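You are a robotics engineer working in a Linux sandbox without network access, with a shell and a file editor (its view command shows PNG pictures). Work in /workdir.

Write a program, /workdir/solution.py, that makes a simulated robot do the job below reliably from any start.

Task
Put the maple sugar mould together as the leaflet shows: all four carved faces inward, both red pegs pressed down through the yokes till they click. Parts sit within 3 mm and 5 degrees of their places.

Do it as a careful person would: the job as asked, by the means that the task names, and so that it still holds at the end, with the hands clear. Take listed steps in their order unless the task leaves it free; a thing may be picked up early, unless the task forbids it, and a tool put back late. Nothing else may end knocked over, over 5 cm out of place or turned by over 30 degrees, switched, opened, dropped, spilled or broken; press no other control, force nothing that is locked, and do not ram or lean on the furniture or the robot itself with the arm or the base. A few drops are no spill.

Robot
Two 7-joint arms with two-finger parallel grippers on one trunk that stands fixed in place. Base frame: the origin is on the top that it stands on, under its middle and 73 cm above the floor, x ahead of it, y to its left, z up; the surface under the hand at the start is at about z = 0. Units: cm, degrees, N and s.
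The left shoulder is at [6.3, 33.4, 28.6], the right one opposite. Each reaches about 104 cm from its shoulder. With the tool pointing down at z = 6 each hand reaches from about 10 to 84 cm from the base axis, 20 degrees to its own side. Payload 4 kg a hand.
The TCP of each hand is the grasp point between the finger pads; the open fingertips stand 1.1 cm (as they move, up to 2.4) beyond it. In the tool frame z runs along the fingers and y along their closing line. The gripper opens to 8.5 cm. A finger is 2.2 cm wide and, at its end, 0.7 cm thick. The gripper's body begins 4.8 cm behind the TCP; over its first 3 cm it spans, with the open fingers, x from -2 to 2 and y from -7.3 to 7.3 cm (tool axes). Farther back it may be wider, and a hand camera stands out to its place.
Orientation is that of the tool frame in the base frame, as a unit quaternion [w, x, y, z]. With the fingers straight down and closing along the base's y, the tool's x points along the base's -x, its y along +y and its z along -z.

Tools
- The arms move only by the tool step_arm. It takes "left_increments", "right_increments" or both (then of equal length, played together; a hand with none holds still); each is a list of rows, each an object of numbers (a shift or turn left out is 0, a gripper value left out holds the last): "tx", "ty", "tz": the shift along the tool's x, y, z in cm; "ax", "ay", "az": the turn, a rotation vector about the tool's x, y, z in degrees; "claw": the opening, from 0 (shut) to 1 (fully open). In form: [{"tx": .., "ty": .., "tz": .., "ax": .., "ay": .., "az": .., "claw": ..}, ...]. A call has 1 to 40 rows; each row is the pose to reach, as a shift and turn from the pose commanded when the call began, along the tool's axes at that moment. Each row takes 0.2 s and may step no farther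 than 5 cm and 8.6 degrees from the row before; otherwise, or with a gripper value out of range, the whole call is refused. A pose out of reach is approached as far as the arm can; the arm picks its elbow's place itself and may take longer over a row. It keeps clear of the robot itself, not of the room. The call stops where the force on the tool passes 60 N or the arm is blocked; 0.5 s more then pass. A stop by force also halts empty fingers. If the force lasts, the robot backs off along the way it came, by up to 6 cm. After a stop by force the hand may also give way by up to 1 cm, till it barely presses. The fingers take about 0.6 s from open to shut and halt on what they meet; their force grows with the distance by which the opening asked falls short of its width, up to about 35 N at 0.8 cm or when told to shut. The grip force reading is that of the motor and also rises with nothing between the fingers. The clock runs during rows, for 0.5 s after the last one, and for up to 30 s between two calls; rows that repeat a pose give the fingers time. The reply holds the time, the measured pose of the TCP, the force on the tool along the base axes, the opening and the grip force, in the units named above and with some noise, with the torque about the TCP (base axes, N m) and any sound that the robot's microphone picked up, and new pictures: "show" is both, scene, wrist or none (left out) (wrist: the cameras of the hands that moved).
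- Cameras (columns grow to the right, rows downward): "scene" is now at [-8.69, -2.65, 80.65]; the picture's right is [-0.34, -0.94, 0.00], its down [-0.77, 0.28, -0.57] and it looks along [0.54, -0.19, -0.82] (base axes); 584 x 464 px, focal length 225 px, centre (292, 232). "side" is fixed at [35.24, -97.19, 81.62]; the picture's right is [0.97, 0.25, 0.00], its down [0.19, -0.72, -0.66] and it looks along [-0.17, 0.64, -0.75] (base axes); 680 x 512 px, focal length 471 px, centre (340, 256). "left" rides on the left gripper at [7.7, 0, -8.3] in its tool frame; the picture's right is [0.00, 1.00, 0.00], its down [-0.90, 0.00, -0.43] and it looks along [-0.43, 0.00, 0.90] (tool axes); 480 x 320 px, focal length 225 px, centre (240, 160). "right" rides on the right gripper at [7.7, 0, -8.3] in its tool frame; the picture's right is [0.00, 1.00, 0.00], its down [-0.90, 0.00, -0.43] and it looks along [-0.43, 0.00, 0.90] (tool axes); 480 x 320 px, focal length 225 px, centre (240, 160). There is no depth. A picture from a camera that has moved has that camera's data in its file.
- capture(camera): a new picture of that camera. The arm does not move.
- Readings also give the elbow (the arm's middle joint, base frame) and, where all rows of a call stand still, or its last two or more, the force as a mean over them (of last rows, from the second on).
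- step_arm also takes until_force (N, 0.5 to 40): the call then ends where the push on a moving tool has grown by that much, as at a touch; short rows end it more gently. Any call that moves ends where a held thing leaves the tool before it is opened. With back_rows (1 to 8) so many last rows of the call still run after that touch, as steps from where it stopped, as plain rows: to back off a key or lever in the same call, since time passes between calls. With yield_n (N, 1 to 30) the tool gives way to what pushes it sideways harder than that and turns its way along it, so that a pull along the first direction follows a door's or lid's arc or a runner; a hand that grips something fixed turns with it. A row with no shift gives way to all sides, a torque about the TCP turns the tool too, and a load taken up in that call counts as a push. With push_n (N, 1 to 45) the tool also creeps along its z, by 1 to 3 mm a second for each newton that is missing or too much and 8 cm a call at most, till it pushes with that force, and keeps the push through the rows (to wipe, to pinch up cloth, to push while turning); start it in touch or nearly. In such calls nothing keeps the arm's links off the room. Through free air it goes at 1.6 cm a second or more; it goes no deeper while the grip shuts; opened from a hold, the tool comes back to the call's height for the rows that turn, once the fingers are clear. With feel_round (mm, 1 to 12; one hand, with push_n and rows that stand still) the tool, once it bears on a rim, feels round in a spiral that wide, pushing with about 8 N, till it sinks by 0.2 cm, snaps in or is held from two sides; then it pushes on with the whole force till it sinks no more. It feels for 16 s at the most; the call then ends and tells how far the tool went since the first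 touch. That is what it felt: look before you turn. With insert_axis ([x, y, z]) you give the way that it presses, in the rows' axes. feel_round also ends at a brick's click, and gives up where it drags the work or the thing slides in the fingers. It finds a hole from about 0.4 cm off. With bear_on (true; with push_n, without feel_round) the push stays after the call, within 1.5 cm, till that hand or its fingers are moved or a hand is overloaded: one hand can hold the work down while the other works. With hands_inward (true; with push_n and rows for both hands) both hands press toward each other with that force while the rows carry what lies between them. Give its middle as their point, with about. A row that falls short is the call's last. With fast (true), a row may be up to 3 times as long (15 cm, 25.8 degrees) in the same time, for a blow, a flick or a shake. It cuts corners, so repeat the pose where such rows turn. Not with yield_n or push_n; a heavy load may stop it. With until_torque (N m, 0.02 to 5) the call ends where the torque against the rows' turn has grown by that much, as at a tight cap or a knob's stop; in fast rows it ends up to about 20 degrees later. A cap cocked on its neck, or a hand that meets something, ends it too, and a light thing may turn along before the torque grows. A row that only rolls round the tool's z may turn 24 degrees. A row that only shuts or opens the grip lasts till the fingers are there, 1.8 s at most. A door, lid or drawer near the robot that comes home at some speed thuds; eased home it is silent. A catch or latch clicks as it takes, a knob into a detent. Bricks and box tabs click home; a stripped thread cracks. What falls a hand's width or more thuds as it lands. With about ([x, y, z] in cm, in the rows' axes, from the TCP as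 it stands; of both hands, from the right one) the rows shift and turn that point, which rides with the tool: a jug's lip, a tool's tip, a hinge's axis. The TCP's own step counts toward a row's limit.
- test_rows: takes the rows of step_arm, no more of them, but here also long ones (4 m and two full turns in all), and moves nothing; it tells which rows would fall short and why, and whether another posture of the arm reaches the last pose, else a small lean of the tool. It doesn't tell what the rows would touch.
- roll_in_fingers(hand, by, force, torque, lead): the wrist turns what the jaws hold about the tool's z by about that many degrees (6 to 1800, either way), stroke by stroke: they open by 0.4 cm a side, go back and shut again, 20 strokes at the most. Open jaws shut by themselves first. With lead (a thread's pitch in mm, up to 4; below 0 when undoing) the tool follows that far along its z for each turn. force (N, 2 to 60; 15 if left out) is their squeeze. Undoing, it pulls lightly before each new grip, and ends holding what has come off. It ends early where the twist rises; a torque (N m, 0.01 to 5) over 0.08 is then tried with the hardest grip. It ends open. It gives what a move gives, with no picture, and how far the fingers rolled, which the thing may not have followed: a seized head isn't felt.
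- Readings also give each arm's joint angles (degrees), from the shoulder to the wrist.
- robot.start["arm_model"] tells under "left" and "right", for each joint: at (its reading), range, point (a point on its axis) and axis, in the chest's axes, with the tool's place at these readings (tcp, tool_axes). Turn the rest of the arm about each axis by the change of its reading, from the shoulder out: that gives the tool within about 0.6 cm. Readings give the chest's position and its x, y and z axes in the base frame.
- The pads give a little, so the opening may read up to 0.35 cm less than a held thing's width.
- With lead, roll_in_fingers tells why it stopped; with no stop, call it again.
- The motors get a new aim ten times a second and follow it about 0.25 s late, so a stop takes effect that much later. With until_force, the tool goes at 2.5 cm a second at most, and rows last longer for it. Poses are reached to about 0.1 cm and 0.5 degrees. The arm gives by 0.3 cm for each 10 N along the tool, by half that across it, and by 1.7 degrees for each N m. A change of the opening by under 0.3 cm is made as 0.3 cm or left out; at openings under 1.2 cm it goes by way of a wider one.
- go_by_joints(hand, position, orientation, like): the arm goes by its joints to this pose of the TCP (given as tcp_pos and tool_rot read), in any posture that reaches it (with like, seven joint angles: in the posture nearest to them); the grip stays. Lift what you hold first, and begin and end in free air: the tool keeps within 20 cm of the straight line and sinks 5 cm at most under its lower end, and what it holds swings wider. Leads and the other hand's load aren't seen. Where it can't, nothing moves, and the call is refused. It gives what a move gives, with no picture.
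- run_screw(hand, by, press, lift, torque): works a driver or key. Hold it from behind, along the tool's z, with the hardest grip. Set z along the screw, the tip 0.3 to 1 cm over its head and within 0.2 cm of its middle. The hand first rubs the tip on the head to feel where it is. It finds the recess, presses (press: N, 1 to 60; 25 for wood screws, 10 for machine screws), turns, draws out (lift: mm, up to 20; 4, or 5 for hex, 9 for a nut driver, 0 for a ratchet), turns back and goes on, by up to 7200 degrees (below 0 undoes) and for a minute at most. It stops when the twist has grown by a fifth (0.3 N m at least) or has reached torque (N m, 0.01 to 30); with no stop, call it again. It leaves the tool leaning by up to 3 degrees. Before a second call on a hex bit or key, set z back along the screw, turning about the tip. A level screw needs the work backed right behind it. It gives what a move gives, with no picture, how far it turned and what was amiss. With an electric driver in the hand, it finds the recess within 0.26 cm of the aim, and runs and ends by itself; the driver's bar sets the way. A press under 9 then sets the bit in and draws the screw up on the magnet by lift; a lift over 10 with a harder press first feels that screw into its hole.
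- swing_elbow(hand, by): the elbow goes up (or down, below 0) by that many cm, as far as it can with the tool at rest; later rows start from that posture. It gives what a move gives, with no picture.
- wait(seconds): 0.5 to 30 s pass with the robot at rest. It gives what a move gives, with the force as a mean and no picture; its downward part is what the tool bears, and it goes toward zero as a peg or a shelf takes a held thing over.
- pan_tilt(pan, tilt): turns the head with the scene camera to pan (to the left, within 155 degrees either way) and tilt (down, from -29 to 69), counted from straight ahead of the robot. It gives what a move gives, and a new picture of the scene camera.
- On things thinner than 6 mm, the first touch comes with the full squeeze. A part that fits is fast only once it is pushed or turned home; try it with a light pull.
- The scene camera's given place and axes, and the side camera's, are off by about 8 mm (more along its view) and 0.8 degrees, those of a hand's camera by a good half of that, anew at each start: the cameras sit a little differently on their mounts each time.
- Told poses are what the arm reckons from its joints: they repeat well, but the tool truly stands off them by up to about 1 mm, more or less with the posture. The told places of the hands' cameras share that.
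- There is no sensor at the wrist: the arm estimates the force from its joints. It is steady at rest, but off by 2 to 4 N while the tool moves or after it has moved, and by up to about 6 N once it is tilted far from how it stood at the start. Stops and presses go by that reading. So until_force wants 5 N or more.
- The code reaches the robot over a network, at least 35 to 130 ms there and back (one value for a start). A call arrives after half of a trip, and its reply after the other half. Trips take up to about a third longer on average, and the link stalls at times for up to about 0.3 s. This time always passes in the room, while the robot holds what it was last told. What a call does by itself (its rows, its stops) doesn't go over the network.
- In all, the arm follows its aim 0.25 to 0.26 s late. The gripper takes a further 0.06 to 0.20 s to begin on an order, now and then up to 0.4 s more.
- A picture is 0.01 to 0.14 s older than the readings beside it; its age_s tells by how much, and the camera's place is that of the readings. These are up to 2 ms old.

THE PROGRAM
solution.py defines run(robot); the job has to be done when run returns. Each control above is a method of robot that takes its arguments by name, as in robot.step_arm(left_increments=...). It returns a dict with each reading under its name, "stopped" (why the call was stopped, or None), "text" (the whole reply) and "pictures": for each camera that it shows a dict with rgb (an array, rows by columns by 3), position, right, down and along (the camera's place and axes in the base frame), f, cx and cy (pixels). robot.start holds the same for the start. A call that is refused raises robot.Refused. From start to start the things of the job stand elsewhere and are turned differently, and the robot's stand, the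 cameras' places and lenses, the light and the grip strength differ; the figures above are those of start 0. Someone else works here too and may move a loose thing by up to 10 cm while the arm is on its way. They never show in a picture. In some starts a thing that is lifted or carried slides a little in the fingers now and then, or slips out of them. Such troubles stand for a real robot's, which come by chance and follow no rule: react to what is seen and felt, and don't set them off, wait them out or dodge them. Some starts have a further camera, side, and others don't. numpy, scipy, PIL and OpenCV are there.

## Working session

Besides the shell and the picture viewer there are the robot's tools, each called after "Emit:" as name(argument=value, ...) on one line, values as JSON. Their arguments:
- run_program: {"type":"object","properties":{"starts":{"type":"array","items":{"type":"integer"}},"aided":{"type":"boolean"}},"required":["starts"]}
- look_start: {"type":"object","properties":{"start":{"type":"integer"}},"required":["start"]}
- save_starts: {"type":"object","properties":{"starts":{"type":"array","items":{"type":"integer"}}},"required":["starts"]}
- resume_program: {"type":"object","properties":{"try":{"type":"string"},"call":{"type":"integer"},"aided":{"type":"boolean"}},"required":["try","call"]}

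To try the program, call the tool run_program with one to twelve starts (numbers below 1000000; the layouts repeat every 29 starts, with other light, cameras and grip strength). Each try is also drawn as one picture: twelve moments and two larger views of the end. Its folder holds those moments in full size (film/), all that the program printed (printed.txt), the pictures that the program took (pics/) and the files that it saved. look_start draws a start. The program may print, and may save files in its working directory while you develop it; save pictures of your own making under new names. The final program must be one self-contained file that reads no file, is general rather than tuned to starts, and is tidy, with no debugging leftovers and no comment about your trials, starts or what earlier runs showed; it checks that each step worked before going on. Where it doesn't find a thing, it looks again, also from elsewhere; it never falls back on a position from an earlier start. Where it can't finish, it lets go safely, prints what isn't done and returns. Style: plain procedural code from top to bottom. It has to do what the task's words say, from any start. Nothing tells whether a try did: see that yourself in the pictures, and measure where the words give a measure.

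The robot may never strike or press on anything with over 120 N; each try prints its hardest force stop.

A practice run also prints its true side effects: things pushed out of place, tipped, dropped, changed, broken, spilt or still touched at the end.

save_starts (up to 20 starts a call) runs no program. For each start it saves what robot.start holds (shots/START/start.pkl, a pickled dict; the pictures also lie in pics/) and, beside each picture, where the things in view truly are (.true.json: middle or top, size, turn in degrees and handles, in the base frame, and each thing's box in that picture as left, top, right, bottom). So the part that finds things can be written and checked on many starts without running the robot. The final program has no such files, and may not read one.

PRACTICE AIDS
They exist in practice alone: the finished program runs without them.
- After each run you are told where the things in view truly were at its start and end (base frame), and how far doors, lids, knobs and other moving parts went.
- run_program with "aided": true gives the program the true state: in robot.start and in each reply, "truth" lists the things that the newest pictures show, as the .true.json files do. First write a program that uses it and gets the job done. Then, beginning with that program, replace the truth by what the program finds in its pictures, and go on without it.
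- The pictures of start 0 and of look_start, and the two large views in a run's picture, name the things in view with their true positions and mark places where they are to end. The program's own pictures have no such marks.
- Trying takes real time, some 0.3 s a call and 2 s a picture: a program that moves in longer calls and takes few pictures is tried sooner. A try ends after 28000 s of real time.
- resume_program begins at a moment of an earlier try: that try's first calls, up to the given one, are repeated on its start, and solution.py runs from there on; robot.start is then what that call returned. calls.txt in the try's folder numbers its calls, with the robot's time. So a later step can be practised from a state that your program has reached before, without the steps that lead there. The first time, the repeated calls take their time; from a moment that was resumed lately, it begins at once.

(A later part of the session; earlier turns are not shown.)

Emit:
run_program(starts=[4,7,11,24])

```text
start 4: the program ran to its end; ended at 587 s after 324 calls; force stops 0; side effects: none; picture: runs/007_start4/film.png
truly, at the start (base frame, cm): mould base middle [33.4, 11.8, 1.1], turned -86.0 degrees; mould side middle [26.4, 34.6, 3.3], turned -72.0 degrees; mould end middle [12.7, -16.4, 3.9], turned -111.0 degrees; notched yoke middle [21.5, 6.7, 1.5], turned 149.0 degrees; mould side middle [36.7, 41.6, 3.3], turned -99.0 degrees; mould end middle [26.7, -20.6, 3.9], turned -89.0 degrees; notched yoke middle [19.5, -27.9, 1.5], turned 43.0 degrees; locking peg middle [42.0, -22.7, 5.3], turned 60.0 degrees; locking peg middle [39.5, -27.0, 5.3], turned 60.0 degrees; plastic tumbler middle [51.0, -24.0, 5.3], turned 90.0 degrees; water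 pitcher middle [51.2, 2.9, 9.5], turned 120.0 degrees; plastic tumbler middle [54.0, -33.0, 5.3], turned 90.0 degrees; plastic tumbler middle [54.0, -15.0, 5.3], turned 90.0 degrees; peg block middle [40.8, -24.8, 1.6], turned -120.0 degrees; leaflet middle [53.6, 40.4, 13.3], turned -86.0 degrees
truly, at the end (base frame, cm): mould base middle [33.4, 11.9, 1.1], turned -86.0 degrees; mould side middle [30.0, 11.7, 4.7], turned 95.0 degrees; mould end middle [33.0, 16.9, 6.1], turned 4.0 degrees; notched yoke middle [34.0, 4.5, 7.5], turned 94.0 degrees; mould side middle [36.8, 12.2, 4.7], turned -85.0 degrees; mould end middle [33.7, 6.9, 6.1], turned -176.0 degrees; notched yoke middle [32.8, 19.5, 7.5], turned 94.0 degrees; locking peg middle [34.0, 4.5, 6.5], turned 63.0 degrees; locking peg middle [32.8, 19.5, 6.1], turned 63.0 degrees; leaflet middle [53.6, 40.4, 13.3], turned -86.0 degrees; plastic tumbler middle [54.0, -33.0, 5.3], turned 90.0 degrees; peg block middle [40.7, -24.8, 1.6], turned -120.0 degrees

start 7: the program ran to its end; ended at 627 s after 323 calls; force stops 0; side effects: sugar peg is still touched; picture: runs/007_start7/film.png
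truly, at the start (base frame, cm): mould base middle [18.1, 10.1, 1.1], turned -165.0 degrees; mould side middle [21.3, 46.7, 3.3], turned -114.0 degrees; mould end middle [21.7, -13.8, 3.9], turned -83.0 degrees; notched yoke middle [9.3, -9.8, 1.5], turned -97.0 degrees; mould side middle [30.2, 36.5, 3.3], turned -91.0 degrees; mould end middle [20.6, -21.7, 3.9], turned -63.0 degrees; notched yoke middle [35.8, -35.2, 1.5], turned 47.0 degrees; locking peg middle [33.9, -22.0, 5.3], turned 56.0 degrees; locking peg middle [31.1, -26.1, 5.3], turned 56.0 degrees; water pitcher middle [46.2, 7.9, 9.5], turned 120.0 degrees; plastic tumbler middle [49.0, -28.0, 5.3], turned 90.0 degrees; plastic tumbler middle [46.0, -19.0, 5.3], turned 90.0 degrees; plastic tumbler middle [49.0, -10.0, 5.3], turned 90.0 degrees; peg block middle [32.5, -24.1, 1.6], turned -124.0 degrees; leaflet middle [45.3, 43.7, 13.3], turned -86.0 degrees
truly, at the end (base frame, cm): mould base middle [18.1, 10.1, 1.1], turned -165.0 degrees; mould side middle [19.0, 6.9, 4.7], turned -165.0 degrees; mould end middle [13.2, 8.8, 6.1], turned 105.0 degrees; notched yoke middle [10.9, 8.1, 8.1], turned -166.0 degrees; mould side middle [17.2, 13.4, 4.7], turned 15.0 degrees; mould end middle [22.9, 11.4, 6.1], turned -75.0 degrees; notched yoke middle [25.3, 12.1, 7.5], turned -165.0 degrees; locking peg middle [25.3, 12.1, 6.1], turned 46.0 degrees; locking peg middle [10.7, 8.0, 14.2], turned -165.0 degrees; leaflet middle [45.3, 43.7, 13.3], turned -86.0 degrees; water pitcher middle [46.2, 7.9, 9.5], turned 120.0 degrees; peg block middle [32.5, -24.1, 1.6], turned -124.0 degrees; plastic tumbler middle [49.0, -10.0, 5.3], turned 90.0 degrees
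put failed peg

start 11: the program ran to its end; ended at 277 s after 118 calls; force stops 0; side effects: none; picture: runs/007_start11/film.png
truly, at the start (base frame, cm): mould base middle [15.0, 4.2, 1.1], turned -86.0 degrees; mould side middle [28.0, 20.4, 3.3], turned -89.0 degrees; mould end middle [31.9, -25.4, 3.9], turned -118.0 degrees; notched yoke middle [41.5, -59.8, 1.5], turned -72.0 degrees; mould side middle [39.4, 4.7, 3.3], turned -68.0 degrees; mould end middle [27.2, -44.5, 3.9], turned -87.0 degrees; notched yoke middle [24.4, -14.1, 1.5], turned 5.0 degrees; locking peg middle [36.3, -38.2, 5.3], turned 109.0 degrees; locking peg middle [37.9, -42.9, 5.3], turned 109.0 degrees; water pitcher middle [51.2, -17.1, 9.5], turned 120.0 degrees; leaflet middle [56.2, 16.8, 13.3], turned -89.0 degrees; plastic tumbler middle [51.0, -44.0, 5.3], turned 90.0 degrees; peg block middle [37.1, -40.5, 1.6], turned -71.0 degrees; plastic tumbler middle [54.0, -35.0, 5.3], turned 90.0 degrees; plastic tumbler middle [54.0, -53.0, 5.3], turned 90.0 degrees
truly, at the end (base frame, cm): mould base middle [15.0, 4.2, 1.1], turned -86.0 degrees; mould side middle [18.4, 4.4, 4.7], turned -86.0 degrees; mould end middle [31.6, -25.7, 3.9], turned -118.0 degrees; notched yoke middle [41.5, -59.8, 1.5], turned -72.0 degrees; mould side middle [11.6, 4.0, 4.7], turned 94.0 degrees; mould end middle [27.2, -44.5, 3.9], turned -87.0 degrees; notched yoke middle [24.4, -14.1, 1.5], turned 5.0 degrees; locking peg middle [36.3, -38.2, 5.3], turned 109.0 degrees; locking peg middle [37.9, -42.9, 5.3], turned 109.0 degrees; water pitcher middle [51.2, -17.1, 9.5], turned 120.0 degrees; peg block middle [37.1, -40.5, 1.6], turned -71.0 degrees; plastic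 tumbler middle [54.0, -35.0, 5.3], turned 90.0 degrees; plastic tumbler middle [51.0, -44.0, 5.3], turned 90.0 degrees; plastic tumbler middle [54.0, -53.0, 5.3], turned 90.0 degrees
truly, parts that move: cubby 12 door turns from 0 (shut) to 95 (open) degrees: 0 at the start, 0 to 0 on the way, 0 at the end; cubby 11 door turns from 0 (shut) to 95 (open) degrees: 0 at the start, 0 to 0 on the way, 0 at the end
pick failed end

start 24: the program ran to its end; ended at 188 s after 60 calls; force stops 0; side effects: none; picture: runs/007_start24/film.png
truly, at the start (base frame, cm): mould base middle [18.8, -4.3, 1.1], turned 91.0 degrees; mould side middle [22.4, 32.3, 3.3], turned -125.0 degrees; mould end middle [33.5, -21.4, 3.9], turned -121.0 degrees; notched yoke middle [29.3, -51.9, 1.5], turned -34.0 degrees; mould side middle [31.1, 24.6, 3.3], turned -90.0 degrees; mould end middle [27.1, -37.0, 3.9], turned -57.0 degrees; notched yoke middle [7.1, -15.6, 1.5], turned 27.0 degrees; locking peg middle [37.5, -37.9, 5.3], turned 80.0 degrees; locking peg middle [36.7, -42.8, 5.3], turned 80.0 degrees; water pitcher middle [51.2, -7.1, 9.5], turned 120.0 degrees; plastic tumbler middle [51.0, -34.0, 5.3], turned 90.0 degrees; peg block middle [37.1, -40.3, 1.6], turned -100.0 degrees; plastic tumbler middle [54.0, -43.0, 5.3], turned 90.0 degrees; plastic tumbler middle [54.0, -25.0, 5.3], turned 90.0 degrees; leaflet middle [51.6, 28.1, 13.3], turned -98.0 degrees
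truly, at the end (base frame, cm): mould base middle [18.8, -4.3, 1.1], turned 91.0 degrees; mould side middle [22.4, 32.3, 3.3], turned -125.0 degrees; mould end middle [33.5, -21.4, 3.9], turned -121.0 degrees; notched yoke middle [29.3, -51.9, 1.5], turned -34.0 degrees; mould side middle [30.6, 22.6, 3.3], turned -89.0 degrees; mould end middle [27.1, -37.0, 3.9], turned -57.0 degrees; notched yoke middle [7.1, -15.6, 1.5], turned 27.0 degrees; locking peg middle [37.5, -37.9, 5.3], turned 80.0 degrees; locking peg middle [36.7, -42.8, 5.3], turned 80.0 degrees; leaflet middle [51.6, 28.1, 13.3], turned -98.0 degrees; water pitcher middle [51.2, -7.1, 9.5], turned 120.0 degrees; cubby 11 door middle [17.9, 87.1, 37.8], turned to 0.0 degrees (shut 0.0, open 95.0); cubby 12 door middle [47.9, 87.1, 37.8], turned to 0.0 degrees (shut 0.0, open 95.0)
truly, parts that move: cubby 12 door turns from 0 (shut) to 95 (open) degrees: 0 at the start, 0 to 0 on the way, 0 at the end; cubby 11 door turns from 0 (shut) to 95 (open) degrees: 0 at the start, 0 to 0 on the way, 0 at the end
put failed side
```

```bash
cd /workdir && cut -c1-190 runs/007_start4/log.txt | sed 's/  */ /g'; echo; for s in 11 24; do tail -n 9 runs/007_start$s/log.txt | cut -c1-190| sed 's/  */ /g'; echo; done
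```

```text
[51 177s] plan side left 1.301 [ 0. 0. 6.298 0. 180. 0. ]
[61 201s] picked [-0.009 0.052 -0. -0.04 -0.19 0.039] 1.520
[65 208s] miss [ 0.002 -0.079 -9.281 -0.063 0.063 0.076] held [-0.038 -0.011 -0.003 -0.024 -0.014 -0.107] [(0.97), (0.86)]
[67 210s] miss [ 0.071 -0.034 0.005 -0.08 0.09 -0.303] held [-0.037 -0.008 -0.006 -0.019 -0.01 -0.12 ] [(0.88), (0.94)]
[69 212s] miss [-0.023 0.026 0.019 0.254 -0.215 -0.086] held [-0.037 -0.009 -0.006 -0.017 -0.012 -0.124] [(0.9), (0.94)]
[71 214s] miss [ 0.038 -0.077 -0.005 -0.448 -0.112 0.083] held [-0.036 -0.01 -0.005 -0.013 -0.008 -0.12 ] [(0.9), (0.92)]
[73 215s] miss [-0.043 0.026 -0.02 0.18 0.333 0.104] held [-0.037 -0.009 -0.006 -0.02 -0.014 -0.131] [(0.89), (0.95)]
[75 217s] miss [ 0.015 0.025 -0.027 0.183 -0.203 0.097] held [-0.036 -0.009 -0.007 -0.021 -0.014 -0.139] [(0.9), (0.95)]
[79 222s] down 0.057 [ 0.3 -0.5 4.1] None None
[85 227s] placed [ 0.01 0.007 -0. 0.034 0.085 0.119] 0.978
[85 227s] plan side right 39.539 [ 2.6 0. 6.298 -180. 0. 0. ]
[96 247s] picked [-0.054 0.113 0.144 0.032 0.037 -0.116] 1.480
[100 260s] miss [ 0.159 0.085 -9.247 0.156 0.084 0.377] held [ 0.018 -0.02 0.044 -0.021 -0.131 0.198] [(0.95), (0.94), (0.82)]
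[102 263s] miss [ 0.005 0.029 -0.002 -0.027 -0.08 -0.106] held [ 0.015 -0.01 0.038 -0.007 -0.126 0.135] [(0.92), (0.81), (0.8)]
[104 264s] miss [ 0.006 -0.048 0.017 -0.042 0.022 -0.265] held [ 0.001 -0.009 0.06 -0.012 -0.123 0.166] [(0.91), (0.79), (0.73)]
[106 266s] miss [-0.036 0.039 -0.042 0.205 0.166 0.151] held [ 0.021 -0.01 0.045 -0.019 -0.032 0.158] [(0.92), (0.75), (0.77)]
[108 267s] miss [ 0.009 -0.096 0.064 -0.399 -0.148 0.25 ] held [ 0.013 -0.01 0.04 -0.001 -0.101 0.15 ] [(0.9), (0.81), (0.79)]
[110 269s] miss [ 0.01 0.077 -0.015 0.252 -0.066 -0.149] held [ 0.016 -0.009 0.037 -0.008 -0.125 0.143] [(0.92), (0.76), (0.82)]
[114 274s] down -0.115 [ 0.2 -0.8 0.6] None None
[120 279s] placed [-0.003 0.002 -0.005 -0.119 0.037 0.035] 0.941
[120 279s] plan end left 0.232 [ 0. 0. 7.399 0. 180. 0. ]
[131 304s] picked [-0.024 0.007 -0.009 0.04 0.093 -0.063] 1.400
[135 323s] miss [ 0.037 -0.158 -3.441 -0.065 -0.008 -0.706] held [ 0.027 -0.022 0.017 0.009 -0.043 -0.031] [(0.93), (0.95), (0.93), (0.82)]
[137 324s] miss [-0.018 -0.076 0.034 -0.111 0.3 0.247] held [ 0.034 -0.022 0.012 -0.009 -0.032 -0.026] [(0.89), (0.89), (0.92), (0.83)]
[139 326s] miss [ 0.042 0.109 -0.047 0.371 -0.46 -0.036] held [ 0.033 -0.024 0.013 -0.001 -0.028 -0.029] [(0.91), (0.9), (0.95), (0.8)]
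[141 327s] miss [-0.061 -0.085 -0.014 -0.172 0.169 -0.157] held [ 0.035 -0.021 0.012 -0.007 -0.032 -0.026] [(0.94), (0.92), (0.92), (0.82)]
[143 329s] miss [ 0.095 -0.012 0.032 -0.243 -0.018 0.101] held [ 0.041 -0.019 0.007 0.005 -0.027 -0.023] [(0.92), (0.92), (0.94), (0.85)]
[145 331s] miss [-0.061 0.064 -0.03 0.292 0.17 -0.116] held [ 0.037 -0.023 0.01 0.001 -0.027 -0.028] [(0.94), (0.89), (0.92), (0.83)]
[149 338s] STOP step_arm stopped in row 14 (left hand): the force on the tool changed by as much as was asked; the commanded pose now lies on the
[149 338s] down -0.000 [-0.2 -1.3 0.1] stopped in row 14 (left hand): the force on the tool changed by as much as was asked; the commanded pose now lies on the row's line, as far along as t
[155 344s] placed [-0.029 0.031 -0. -0.07 -0.04 -0.13 ] 0.878
[155 344s] plan end left 0.036 [ 0. 0. 7.399 -180. 0. 0. ]
[165 361s] picked [-0.061 0.006 -0.111 0.048 0.094 -0.206] 1.400
[169 371s] miss [ 0.112 -0.183 -3.479 -0.101 0.068 -0.391] held [ 0.007 -0.023 0.001 0.009 -0.032 -0.027] [(0.96), (0.96), (0.93), (0.79), (0.82)]
[171 372s] miss [-0.006 -0.004 0.007 -0.131 -0.314 0.189] held [ 0.015 -0.025 -0.006 -0. -0.016 -0.031] [(0.84), (0.96), (0.9), (0.83), (0.87)]
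[173 374s] miss [ 0.064 0.057 -0.005 -0.003 0.304 0.105] held [ 0.014 -0.024 -0.005 -0.007 -0.019 -0.029] [(0.9), (0.96), (0.88), (0.81), (0.88)]
[175 375s] miss [ 0.011 -0.067 -0.027 -0.092 -0.287 -0.018] held [ 0.014 -0.025 -0.006 0.004 -0.019 -0.03 ] [(0.94), (0.96), (0.93), (0.82), (0.86)]
[177 377s] miss [-0.08 0.028 -0.014 0.31 0.158 0.061] held [ 0.015 -0.024 -0.006 0. -0.015 -0.028] [(0.9), (0.94), (0.88), (0.84), (0.85)]
[179 378s] miss [ 0.079 0.04 0.039 -0.034 -0.045 0.22 ] held [ 0.012 -0.024 -0.004 -0.006 -0.02 -0.028] [(0.94), (0.92), (0.88), (0.82), (0.87)]
[183 386s] down -0.049 [-1.3 -1.5 -1. ] None None
[189 391s] placed [ 0.007 -0.03 0.002 0.106 0.055 0.109] 0.878
[189 391s] plan yoke left 23.208 [ 4.3 0. 4.486 -180. 0. 0. ]
[199 412s] picked [-0.027 -0.002 0.005 0.226 0.062 -0.113] 2.000
[205 424s] miss [-0.018 0.032 -3.489 -0.007 -0.035 0.565] held [-0.008 0.003 -0.006 0.008 -0.016 -0.109] [(0.73), (0.93), (0.84), (0.64), (0.85), (0.94)]
[207 425s] miss [-0.033 -0.005 0.07 0.075 0.074 0.198] held [-0.013 0.004 -0.001 0.007 -0.01 -0.125] [(0.73), (0.95), (0.66), (0.0), (0.87), (0.94)]
[209 426s] miss [ 0.002 0.018 -0.023 0.021 0.007 -0.42 ] held [-0.01 0.003 -0.003 0.008 -0.009 -0.141] [(0.79), (0.95), (0.67), (0.0), (0.87), (0.93)]
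[211 428s] miss [-0.034 -0.019 -0.026 -0.279 0.203 0.26 ] held [-0.01 0.004 -0.002 0.009 -0.011 -0.144] [(0.74), (0.95), (0.69), (0.0), (0.85), (0.94)]
[213 430s] miss [ 0.066 0.026 -0.028 0.068 -0.231 -0.129] held [-0.011 0.004 -0.003 0.008 -0.011 -0.144] [(0.73), (0.94), (0.67), (0.0), (0.86), (0.95)]
[215 431s] miss [-0.046 0.012 0.016 -0.043 -0.171 -0.035] held [-0.011 0.005 -0.002 0.008 -0.012 -0.141] [(0.78), (0.96), (0.65), (0.0), (0.8), (0.95)]
[219 437s] down -0.076 [-0.7 0.1 -0.5] None None
[225 442s] placed [-0.011 -0.01 -0.005 0.013 -0.186 0.33 ] 0.909
[225 442s] plan yoke right 24.883 [ 4.3 0. 4.486 0. 180. 0. ]
[235 464s] picked [ 0.078 -0.001 0.005 -0.053 -0.058 0.085] 2.000
[239 471s] miss [ 0.021 -0.26 -3.461 -0.066 0.142 0.773] held [-0.104 0.001 0.04 0.001 -0.022 0.125] [(0.95), (0.94), (0.91), (0.79), (0.85), (0.91), (0.88)]
[241 472s] miss [ 0.049 0.074 0.024 0.17 -0.303 0.107] held [-0.093 -0.005 0.026 0.001 0.003 0.151] [(0.89), (0.9), (0.93), (0.78), (0.8), (0.87), (0.87)]
[243 474s] miss [-0.02 -0.019 -0.074 -0.119 -0.001 -0.078] held [-0.094 -0.008 0.024 0.002 0.009 0.148] [(0.94), (0.92), (0.91), (0.78), (0.75), (0.9), (0.87)]
[245 478s] down -0.016 [ 1.2 -1.5 1.2] None None
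[251 483s] placed [ 0.042 -0.021 -0.003 0.026 0.032 0.217] 0.879
[251 483s] plan peg right 19.081 [ 0. 0. 10.286 -180. 0. 0. ]
[260 498s] picked [ 0.019 -0.047 -0.024 0.085 0.076 0.035] 1.960
[266 509s] miss [-0.115 -0.067 -1.764 -0.098 0.113 -0.152] held [ 0.003 0.035 0.009 -0.045 -0.009 0. ] [(0.91), (0.92), (0.92), (0.91), (0.77), (0.0), (0.91), (0.81)]
[268 510s] miss [ 0.036 0.017 -0.053 -0.101 0.092 -0.159] held [-0.005 0.037 0.01 -0.052 -0.05 0. ] [(0.92), (0.92), (0.94), (0.92), (0.0), (0.0), (0.92), (0.8)]
[270 512s] miss [ 0.001 0.007 -0.025 0.119 -0.113 0.376] held [-0.006 0.036 0.011 -0.05 -0.054 0. ] [(0.95), (0.93), (0.92), (0.94), (0.0), (0.0), (0.9), (0.82)]
[272 513s] miss [ 0.032 -0.048 -0.059 0.116 -0.149 -0.26 ] held [-0.005 0.037 0.01 -0.054 -0.048 0. ] [(0.88), (0.92), (0.93), (0.9), (0.0), (0.0), (0.89), (0.82)]
[274 515s] miss [ 0.021 0.02 0.07 -0.061 -0.033 0.341] held [-0.005 0.035 0.011 -0.045 -0.049 0. ] [(0.94), (0.93), (0.93), (0.95), (0.0), (0.0), (0.91), (0.83)]
[276 517s] miss [-0.02 -0.035 -0.025 -0.075 -0.117 -0.267] held [-0.005 0.036 0.01 -0.05 -0.052 0. ] [(0.88), (0.94), (0.93), (0.9), (0.0), (0.0), (0.89), (0.82)]
[280 525s] STOP step_arm stopped in row 18 (right hand): the force on the tool changed by as much as was asked; the commanded pose now lies on th
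[280 525s] down 0.685 [-0.4 -0.6 1.5] stopped in row 18 (right hand): the force on the tool changed by as much as was asked; the commanded pose now lies on the row's line, as far along as t
[282 529s] SOUND heard: snap
[282 529s] pressed 0.015 [-1.4 -0.6 15.4] force: 32.1
right_joint angles: [63.4, 47.5, 1.1, 69.9, -0.9, 62.3, -147.8]
right_elbow: [20.42, -5.48, 57.01]
right joints allow a turn about the tool's z of: [60.0, -360.0]
chest position: [0.01, 0.03, 28.59]
chest axes: [[1.0, 0.0, 0.0002], [0.0, 1.0, 0.0001], [-0.0002, -0.0001, 1.0]]
heard: snap
[287 535s] placed [-0.007 -0.003 0.001 -0.023 -0.026 0.002] 0.297
[287 535s] plan peg right 19.729 [ 0. 0. 10.286 0. 180. 0. ]
[297 549s] picked [-0.008 0.053 0.027 -0.233 0.071 -0.199] 1.960
[301 555s] miss [ 0.084 -0.102 -1.824 -0.057 0.02 0.251] held [ 0.007 0.059 0.001 -0.084 0.005 0. ] [(0.93), (0.93), (0.91), (0.77), (0.88), (0.91), (0.74), (0.25), (0.71)]
[303 556s] miss [ 0.076 0.002 -0.054 -0.102 -0.065 -0.238] held [ 0.004 0.061 -0.001 -0.081 -0.002 0. ] [(0.93), (0.9), (0.85), (0.78), (0.85), (0.93), (0.72), (0.32), (0.78)]
[305 558s] miss [-0.033 0.027 0.025 0.025 0.142 0.216] held [ 0.003 0.061 0. -0.081 -0.003 0. ] [(0.94), (0.87), (0.85), (0.77), (0.85), (0.92), (0.71), (0.27), (0.76)]
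[307 559s] miss [-0.005 0.016 0.036 0.244 0.059 -0.139] held [ 0.003 0.059 -0.001 -0.08 -0.004 0. ] [(0.94), (0.91), (0.86), (0.77), (0.86), (0.9), (0.72), (0.41), (0.77)]
[309 561s] miss [ 0.001 -0.061 -0.023 -0.339 -0.244 -0.122] held [ 0.002 0.058 -0.001 -0.078 -0.012 0. ] [(0.93), (0.91), (0.87), (0.85), (0.85), (0.92), (0.72), (0.65), (0.77)]
[311 562s] miss [-0.012 0.022 0.049 0.121 0.04 0.248] held [ 0.004 0.058 -0.001 -0.08 -0.001 0. ] [(0.95), (0.91), (0.92), (0.78), (0.86), (0.9), (0.71), (0.7), (0.78)]
[315 571s] STOP step_arm stopped in row 18 (right hand): the force on the tool changed by as much as was asked; the commanded pose now lies on th
[315 571s] down 0.561 [ 0.3 -0.7 0.8] stopped in row 18 (right hand): the force on the tool changed by as much as was asked; the commanded pose now lies on the row's line, as far along as t
[317 575s] pressed 0.151 [-1.6 -0.6 21.2] : 1.96
right_finger_force: 32.0
right_joint angles: [53.6, 33.5, 0.6, 98.2, -0.4, 47.8, -138.2]
right_elbow: [20.21, -14.6, 63.72]
right joints allow a turn about the tool's z of: [90.0, -360.0]
chest position: [0.0, 0.03, 28.59]
chest axes: [[1.0, 0.0, 0.0002], [0.0, 1.0, 0.0], [-0.0002, 0.0, 1.0]]
[322 580s] placed [ 0.005 -0.017 0. 0.004 -0.014 0.024] 0.472
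[324 587s] cpu 48.379

[95 244s] miss [ 0.023 -0.028 0.037 -0.349 0.105 -0.099] held [ 0.022 0.004 -0.02 0.021 -0.123 -0.018] [(0.91), (0.8), (0.91)]
[97 246s] miss [ 0.004 0.031 0.01 0.145 -0.029 0.053] held [ 0.022 0.004 -0.018 0.024 -0.144 -0.021] [(0.88), (0.8), (0.88)]
[99 247s] miss [ 0.004 -0.01 -0.047 -0.03 0.199 0.075] held [ 0.023 0.004 -0.019 0.022 -0.142 -0.017] [(0.92), (0.77), (0.88)]
[101 251s] down 0.017 [0.2 1.4 0.8] None None
[107 257s] placed [ 0.003 0.01 0.007 -0.053 0.105 -0.101] 0.943
[107 257s] plan end left 0.040 [ 0. 0. 7.399 0. 180. 0. ]
[116 273s] picked [-0.071 0.037 -0.026 0.046 0.031 -0.076] 1.410
[117 275s] STOP step_arm stopped in row 5 (left hand): the held thing left the tool; the commanded pose is now the measured one
[118 277s] cpu 27.129

[46 153s] plan side right 0.044 [ 0. 0. 6.298 0. 180. 0. ]
[57 183s] picked [-0.007 0.014 0.048 -0.152 0.053 -0.239] 1.520
[60 188s] STOP go_by_joints stopped (right hand): the held thing left the tool; the commanded pose is now the measured one
[60 188s] SOUND heard: thud
[60 188s] cpu 26.537
```

View /workdir/runs/007_start4/film.png

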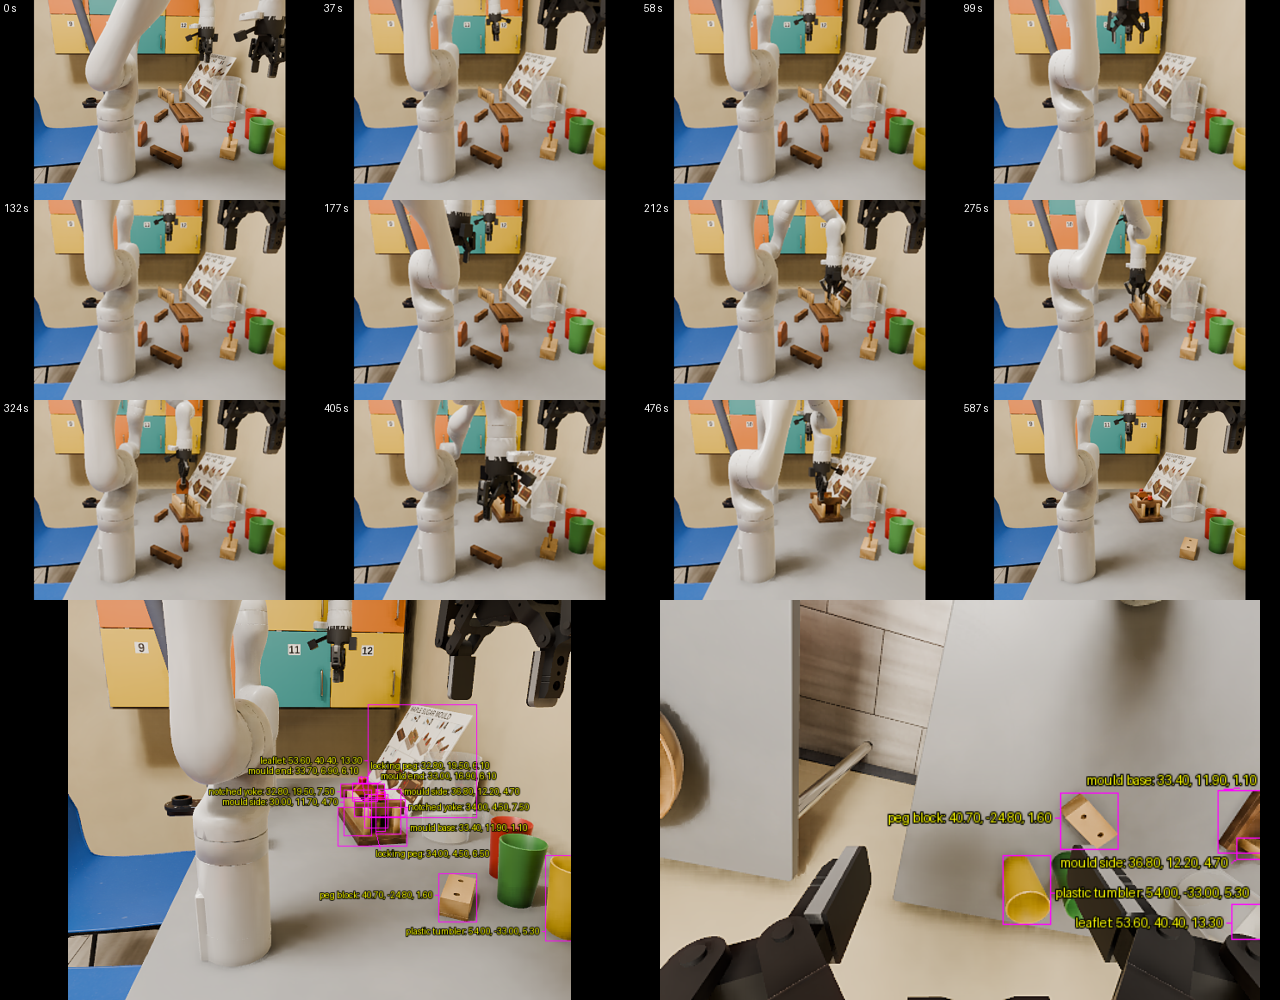

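```bash
cd /workdir && ls && wc -l src/*.py dev/* && cat src/1_head.py src/2_shapes.py
```

```text
dev
pics
runs
shots
solution.py
src
start0
      63 src/1_head.py
     149 src/2_shapes.py
     350 src/3_arm.py
     374 src/4_vision.py
     367 src/5_task.py
       2 dev/build.sh
      32 dev/devtail.py
      19 dev/e1.py
      38 dev/e2.py
      37 dev/e3.py
      20 dev/fake.py
      29 dev/kin.py
      49 dev/kin2.py
      41 dev/lib0.py
       9 dev/lst.py
    3453 dev/m1.png
    9130 dev/m2.png
    8274 dev/m3.png
   11778 dev/m4.png
   44431 dev/meas.pkl
     118 dev/meas.py
      12 dev/mont.py
      47 dev/off.py
      22 dev/ov.py
      16 dev/tile.py
   78860 total
"""Puts the maple sugar mould together: sides, ends, yokes and pegs, in the leaflet's order.

Lengths are in cm and angles in degrees. A pose is a 4 x 4 matrix in the base frame.
Everything is found with the two hand cameras, by fitting the edges of known shapes.
"""
import itertools

import cv2
import numpy as np
from scipy import fft
from scipy.spatial import cKDTree
from scipy.spatial.transform import Rotation

HANDS = ("left", "right")
STATE = {}


# ---------------------------------------------------------------- poses

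def pose(shift=(0, 0, 0), turn=(0, 0, 0)):
    """A pose from a shift and a rotation vector."""
    frame = np.eye(4)
    frame[:3, :3] = Rotation.from_rotvec(turn, degrees=True).as_matrix()
    frame[:3, 3] = shift
    return frame


def twist(frame):
    """The shift and the rotation vector of a pose, as six numbers."""
    return np.r_[frame[:3, 3], Rotation.from_matrix(frame[:3, :3]).as_rotvec(degrees=True)]


def inverse(frame):
    return np.linalg.inv(frame)


def apply(frame, points):
    return np.asarray(points, float) @ frame[:3, :3].T + frame[:3, 3]


def raised(frame, height):
    return pose((0, 0, height)) @ frame


def gap(first, second):
    """How far two poses are apart: distance and angle."""
    change = twist(inverse(first) @ second)
    return np.linalg.norm(change[:3]), np.linalg.norm(change[3:])


def pointing_down(place, yaw, tilt=0.0):
    """A tool pose with the camera looking toward yaw and the fingers tilted that way."""
    return pose(place, (0, 0, yaw)) @ pose(turn=(0, 180 - tilt, 0))


def grid(*axes):
    return np.array(list(itertools.product(*axes)), float)


def unit(vectors):
    return vectors / np.maximum(np.linalg.norm(vectors, axis=-1, keepdims=True), 1e-9)


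# ---------------------------------------------------------------- shapes
# Each shape stands on its own z = 0. Carved faces look along their own -y.

def box(x, y, z):
    """A convex solid is a list of planes: outward normal and distance."""
    return np.c_[np.r_[np.eye(3), -np.eye(3)], [x[1], y[1], z[1], -x[0], -y[0], -z[0]]]


def loop(corners):
    corners = [tuple(corner) for corner in corners]
    return list(zip(corners, corners[1:] + corners[:1]))


def oblong(x, y, z):
    return loop([(x[0], y[0], z), (x[1], y[0], z), (x[1], y[1], z), (x[0], y[1], z)])


def around(count):
    angles = np.arange(count) * 2 * np.pi / count
    return np.c_[np.cos(angles), np.sin(angles), np.zeros(count)]


def ring(centre, radius):
    count = 16 if radius < 0.5 else 40
    return loop(centre + around(count) * radius * (1 + 3.3 / count ** 2))


def cone(low, high, low_radius, high_radius):
    slope = (high_radius - low_radius) / (high - low)
    walls = np.c_[around(12)[:, :2], np.full(12, -slope), np.full(12, 0.96 * (low_radius - slope * low))]
    return np.r_[walls, [[0, 0, 1, high], [0, 0, -1, -low]]]


def is_hidden(points, eye, solids):
    """Tells for each point whether a solid stands between it and the eye."""
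    height = np.einsum("nk,spk->nsp", points, solids[..., :3]) - solids[..., 3] + 0.02
    climb = np.einsum("nk,spk->nsp", eye - points, solids[..., :3]) + 1e-9
    share = -height / climb
    return (np.where(climb < 0, share, 0).max(axis=2) < np.where(climb > 0, share, 1).min(axis=2)).any(axis=1)


def is_inside(points, solids, depth=0.0):
    return (np.einsum("nk,spk->nsp", points, solids[..., :3]) < solids[..., 3] - depth).all(axis=2).any(axis=1)


def along_edges(edges, spacing):
    """Points on edges, with each one's direction and the number of its edge."""
    points, ways, numbers = [], [], []
    for number, (first, second) in enumerate(np.array(edges, float)):
        count = max(1, int(np.linalg.norm(second - first) / spacing))
        points.append(first + np.arange(1, count + 1)[:, None] / (count + 1) * (second - first))
        ways.append(np.tile(unit(second - first), (count, 1)))
        numbers.append(np.full(count, number))
    return np.concatenate(points), np.concatenate(ways), np.concatenate(numbers)


def shape(size, edges, solids, cones=(), bulk=None, spacing=0.2):
    size = np.array(size, float)
    solids = list(solids) + [cone(*numbers) for numbers in cones]
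    planes = max(map(len, solids))
    solids = np.array([np.resize(solid, (planes, 4)) for solid in solids])
    body = grid(*(np.linspace(-1, 1, int(length / 1.2) + 2) * length / 2 for length in size)) + [0, 0, size[2] / 2]
    skin = along_edges(edges, 1.0)[0]
    return {"size": size, "edges": along_edges(edges, spacing), "solids": solids, "cones": cones,
            "skin": np.r_[skin, body[is_inside(body, solids, -0.01)]],
            "bulk": bulk or [(pose((0, 0, size[2] / 2)), size / 2, 0)]}


def base_shape():
    edges = oblong((-11, 11), (-5.5, 5.5), 2.2) + oblong((-11, 11), (-5.5, 5.5), 0)
    solids = [box((-11, 11), (-5.5, 5.5), (0, 1.4)), box((-11, 11), (-2.6, 2.6), (0, 2.2))]
    for s in (1, -1):
        edges += ring((7.5 * s, 0, 2.2), 0.44)
        edges += oblong((-10.05, 10.05), (2.6 * s, 4.2 * s), 2.2) + oblong((-10.05, 10.05), (2.6 * s, 4.2 * s), 1.4)
        solids += [box((-11, 11), sorted((4.2 * s, 5.5 * s)), (0, 2.2)),
                   box(sorted((10.05 * s, 11 * s)), (-5.5, 5.5), (0, 2.2))]
    return shape((22, 11, 2.2), edges, solids, spacing=0.3)


def side_shape():
    half_top = [(6.45, 0.75), (6.45, -0.75), (5.75, -0.75), (5.75, -0.25), (4.25, -0.25), (4.25, -0.75)]
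    edges = loop([(x, y, 6.6) for x, y in half_top] + [(-x, y, 6.6) for x, y in half_top[::-1]])
    edges += oblong((-10, 10), (-0.75, 0.75), 0)
    solids = [box((-4.25, 4.25), (-0.75, 0.75), (0, 6.6)), box((-6.45, 6.45), (-0.25, 0.75), (0, 6.6))]
    for s in (1, -1):
        edges += oblong((8.55 * s, 10 * s), (-0.75, 0.75), 6.6) + oblong((6.45 * s, 8.55 * s), (-0.75, 0.75), 5.6)
        edges += [((x * s, y, low), (x * s, y, 6.6))
                  for x, low in ((10, 0.3), (8.55, 5.6), (6.45, 5.6)) for y in (0.75, -0.75)]
        edges += [((x * s, -0.75, 0.3), (x * s, -0.75, 6.6)) for x in (4.25, 5.75)]
        solids += [box(sorted((a * s, b * s)), (-0.75, 0.75), (0, top))
                   for a, b, top in ((5.75, 6.45, 6.6), (5.75, 10, 5.6), (8.55, 10, 6.6))]
    return shape((20, 1.5, 6.6), edges, solids)


def end_shape():
    outline = [(-3.1, 0), (-3.1, 5.8), (-1.4, 7.8), (1.4, 7.8), (3.1, 5.8), (3.1, 0)]
    edges = [edge for y in (0.7, -0.7) for edge in loop([(x, y, z) for x, z in outline])]
    edges += [((x, -0.7, z), (x, 0.7, z)) for x, z in outline]
    slope = unit(np.array([2.0, 0, 1.7]))
    slopes = [[s * slope[0], 0, slope[2], slope @ (3.1, 0, 5.8)] for s in (1, -1)]
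    return shape((6.2, 1.4, 7.8), edges, [np.r_[box((-3.1, 3.1), (-0.7, 0.7), (0, 7.8)), slopes]],
                 bulk=[(pose((0, 0, top / 2)), np.array([x, 0.7, top / 2]), 0)
                       for x, top in ((3.1, 6.1), (2.7, 6.7), (2.2, 7.3), (1.7, 7.8))])


def yoke_shape():
    half = [(5.6, 3), (5.6, 0), (4.2, 0), (4.2, 1), (2.6, 1), (2.6, 0)]
    outline = half + [(-x, z) for x, z in half[::-1]]
    edges = [edge for y in (1, -1) for edge in loop([(x, y, z) for x, z in outline])]
    edges += [((x, -1, z), (x, 1, z)) for x, z in outline] + ring((0, 0, 3), 0.44) + ring((0, 0, 0), 0.44)
    solids = [box(x, (-1, 1), (low, 3))
              for x, low in (((-5.6, 5.6), 1), ((-2.6, 2.6), 0), ((4.2, 5.6), 0), ((-5.6, -4.2), 0))]
    return shape((11.2, 2, 3), edges, solids)


def peg_shape():
    edges = ring((0, 0, 9.5), 0.7) + ring((0, 0, 9.2), 1.0) + ring((0, 0, 7.7), 1.0) + ring((0, 0, 0), 0.4)
    bulk = [(pose((0, 0, 8.6)), np.array([0, 0, 0.9]), 1.0), (pose((0, 0, 3.85)), np.array([0, 0, 3.85]), 0.4)]
    return shape((2, 2, 9.5), edges, [], [(0, 7.7, 0.4, 0.4), (7.7, 9.2, 1.0, 1.0)], bulk)


def block_shape():
    edges = oblong((-4.5, 4.5), (-2.2, 2.2), 3.2) + oblong((-4.5, 4.5), (-2.2, 2.2), 0)
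    edges += [((x, y, 0), (x, y, 3.2)) for x in (-4.5, 4.5) for y in (-2.2, 2.2)]
    return shape((9, 4.4, 3.2), edges, [box((-4.5, 4.5), (-2.2, 2.2), (0, 3.2))], spacing=0.3)


def vessel_shape(height, foot, rim, handle=0.0):
    bulk = [(pose((0, 0, height / 2)), np.array([0, 0, height / 2]), rim + handle)]
    edges = ring((0, 0, height), rim) + ring((0, 0, 0), foot)
    return shape((2 * rim, 2 * rim, height), edges, [], [(0, height, foot, rim)], bulk, 0.5)


def leaflet_shape():
    """A sheet that faces its own -y and leans back on a stand; its dark plan of the mould helps to find it."""
    lean, length = pose((0, -9.6, 0.2), (-30, 0, 0)), 30.3
    edges = loop(apply(lean, [(-21, 0, 0), (21, 0, 0), (21, 0, length), (-21, 0, length)]))
    edges += 3 * loop(apply(lean, [(5.8, 0, 3.1), (19.5, 0, 3.1), (19.5, 0, 10.2), (5.8, 0, 10.2)]))
    sheet = box((-21, 21), (0, 0.3), (0, length)) * [1, 1, 1, -1] @ inverse(lean) * [1, 1, 1, -1]
    bulk = [(lean @ pose((0, 5, length / 2)), np.array([21, 5, length / 2]), 0),
            (pose((0, 5, 10)), np.array([21.0, 5, 10]), 0)]
    return shape((42, 19.3, 26.5), edges, [sheet], bulk=bulk, spacing=1.0)


SHAPES = {"base": base_shape(), "side": side_shape(), "end": end_shape(), "yoke": yoke_shape(),
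          "peg": peg_shape(), "block": block_shape(), "tumbler": vessel_shape(10.5, 2.7, 3.6),
          "pitcher": vessel_shape(19, 5.0, 6.2, 1.5), "leaflet": leaflet_shape()}
```

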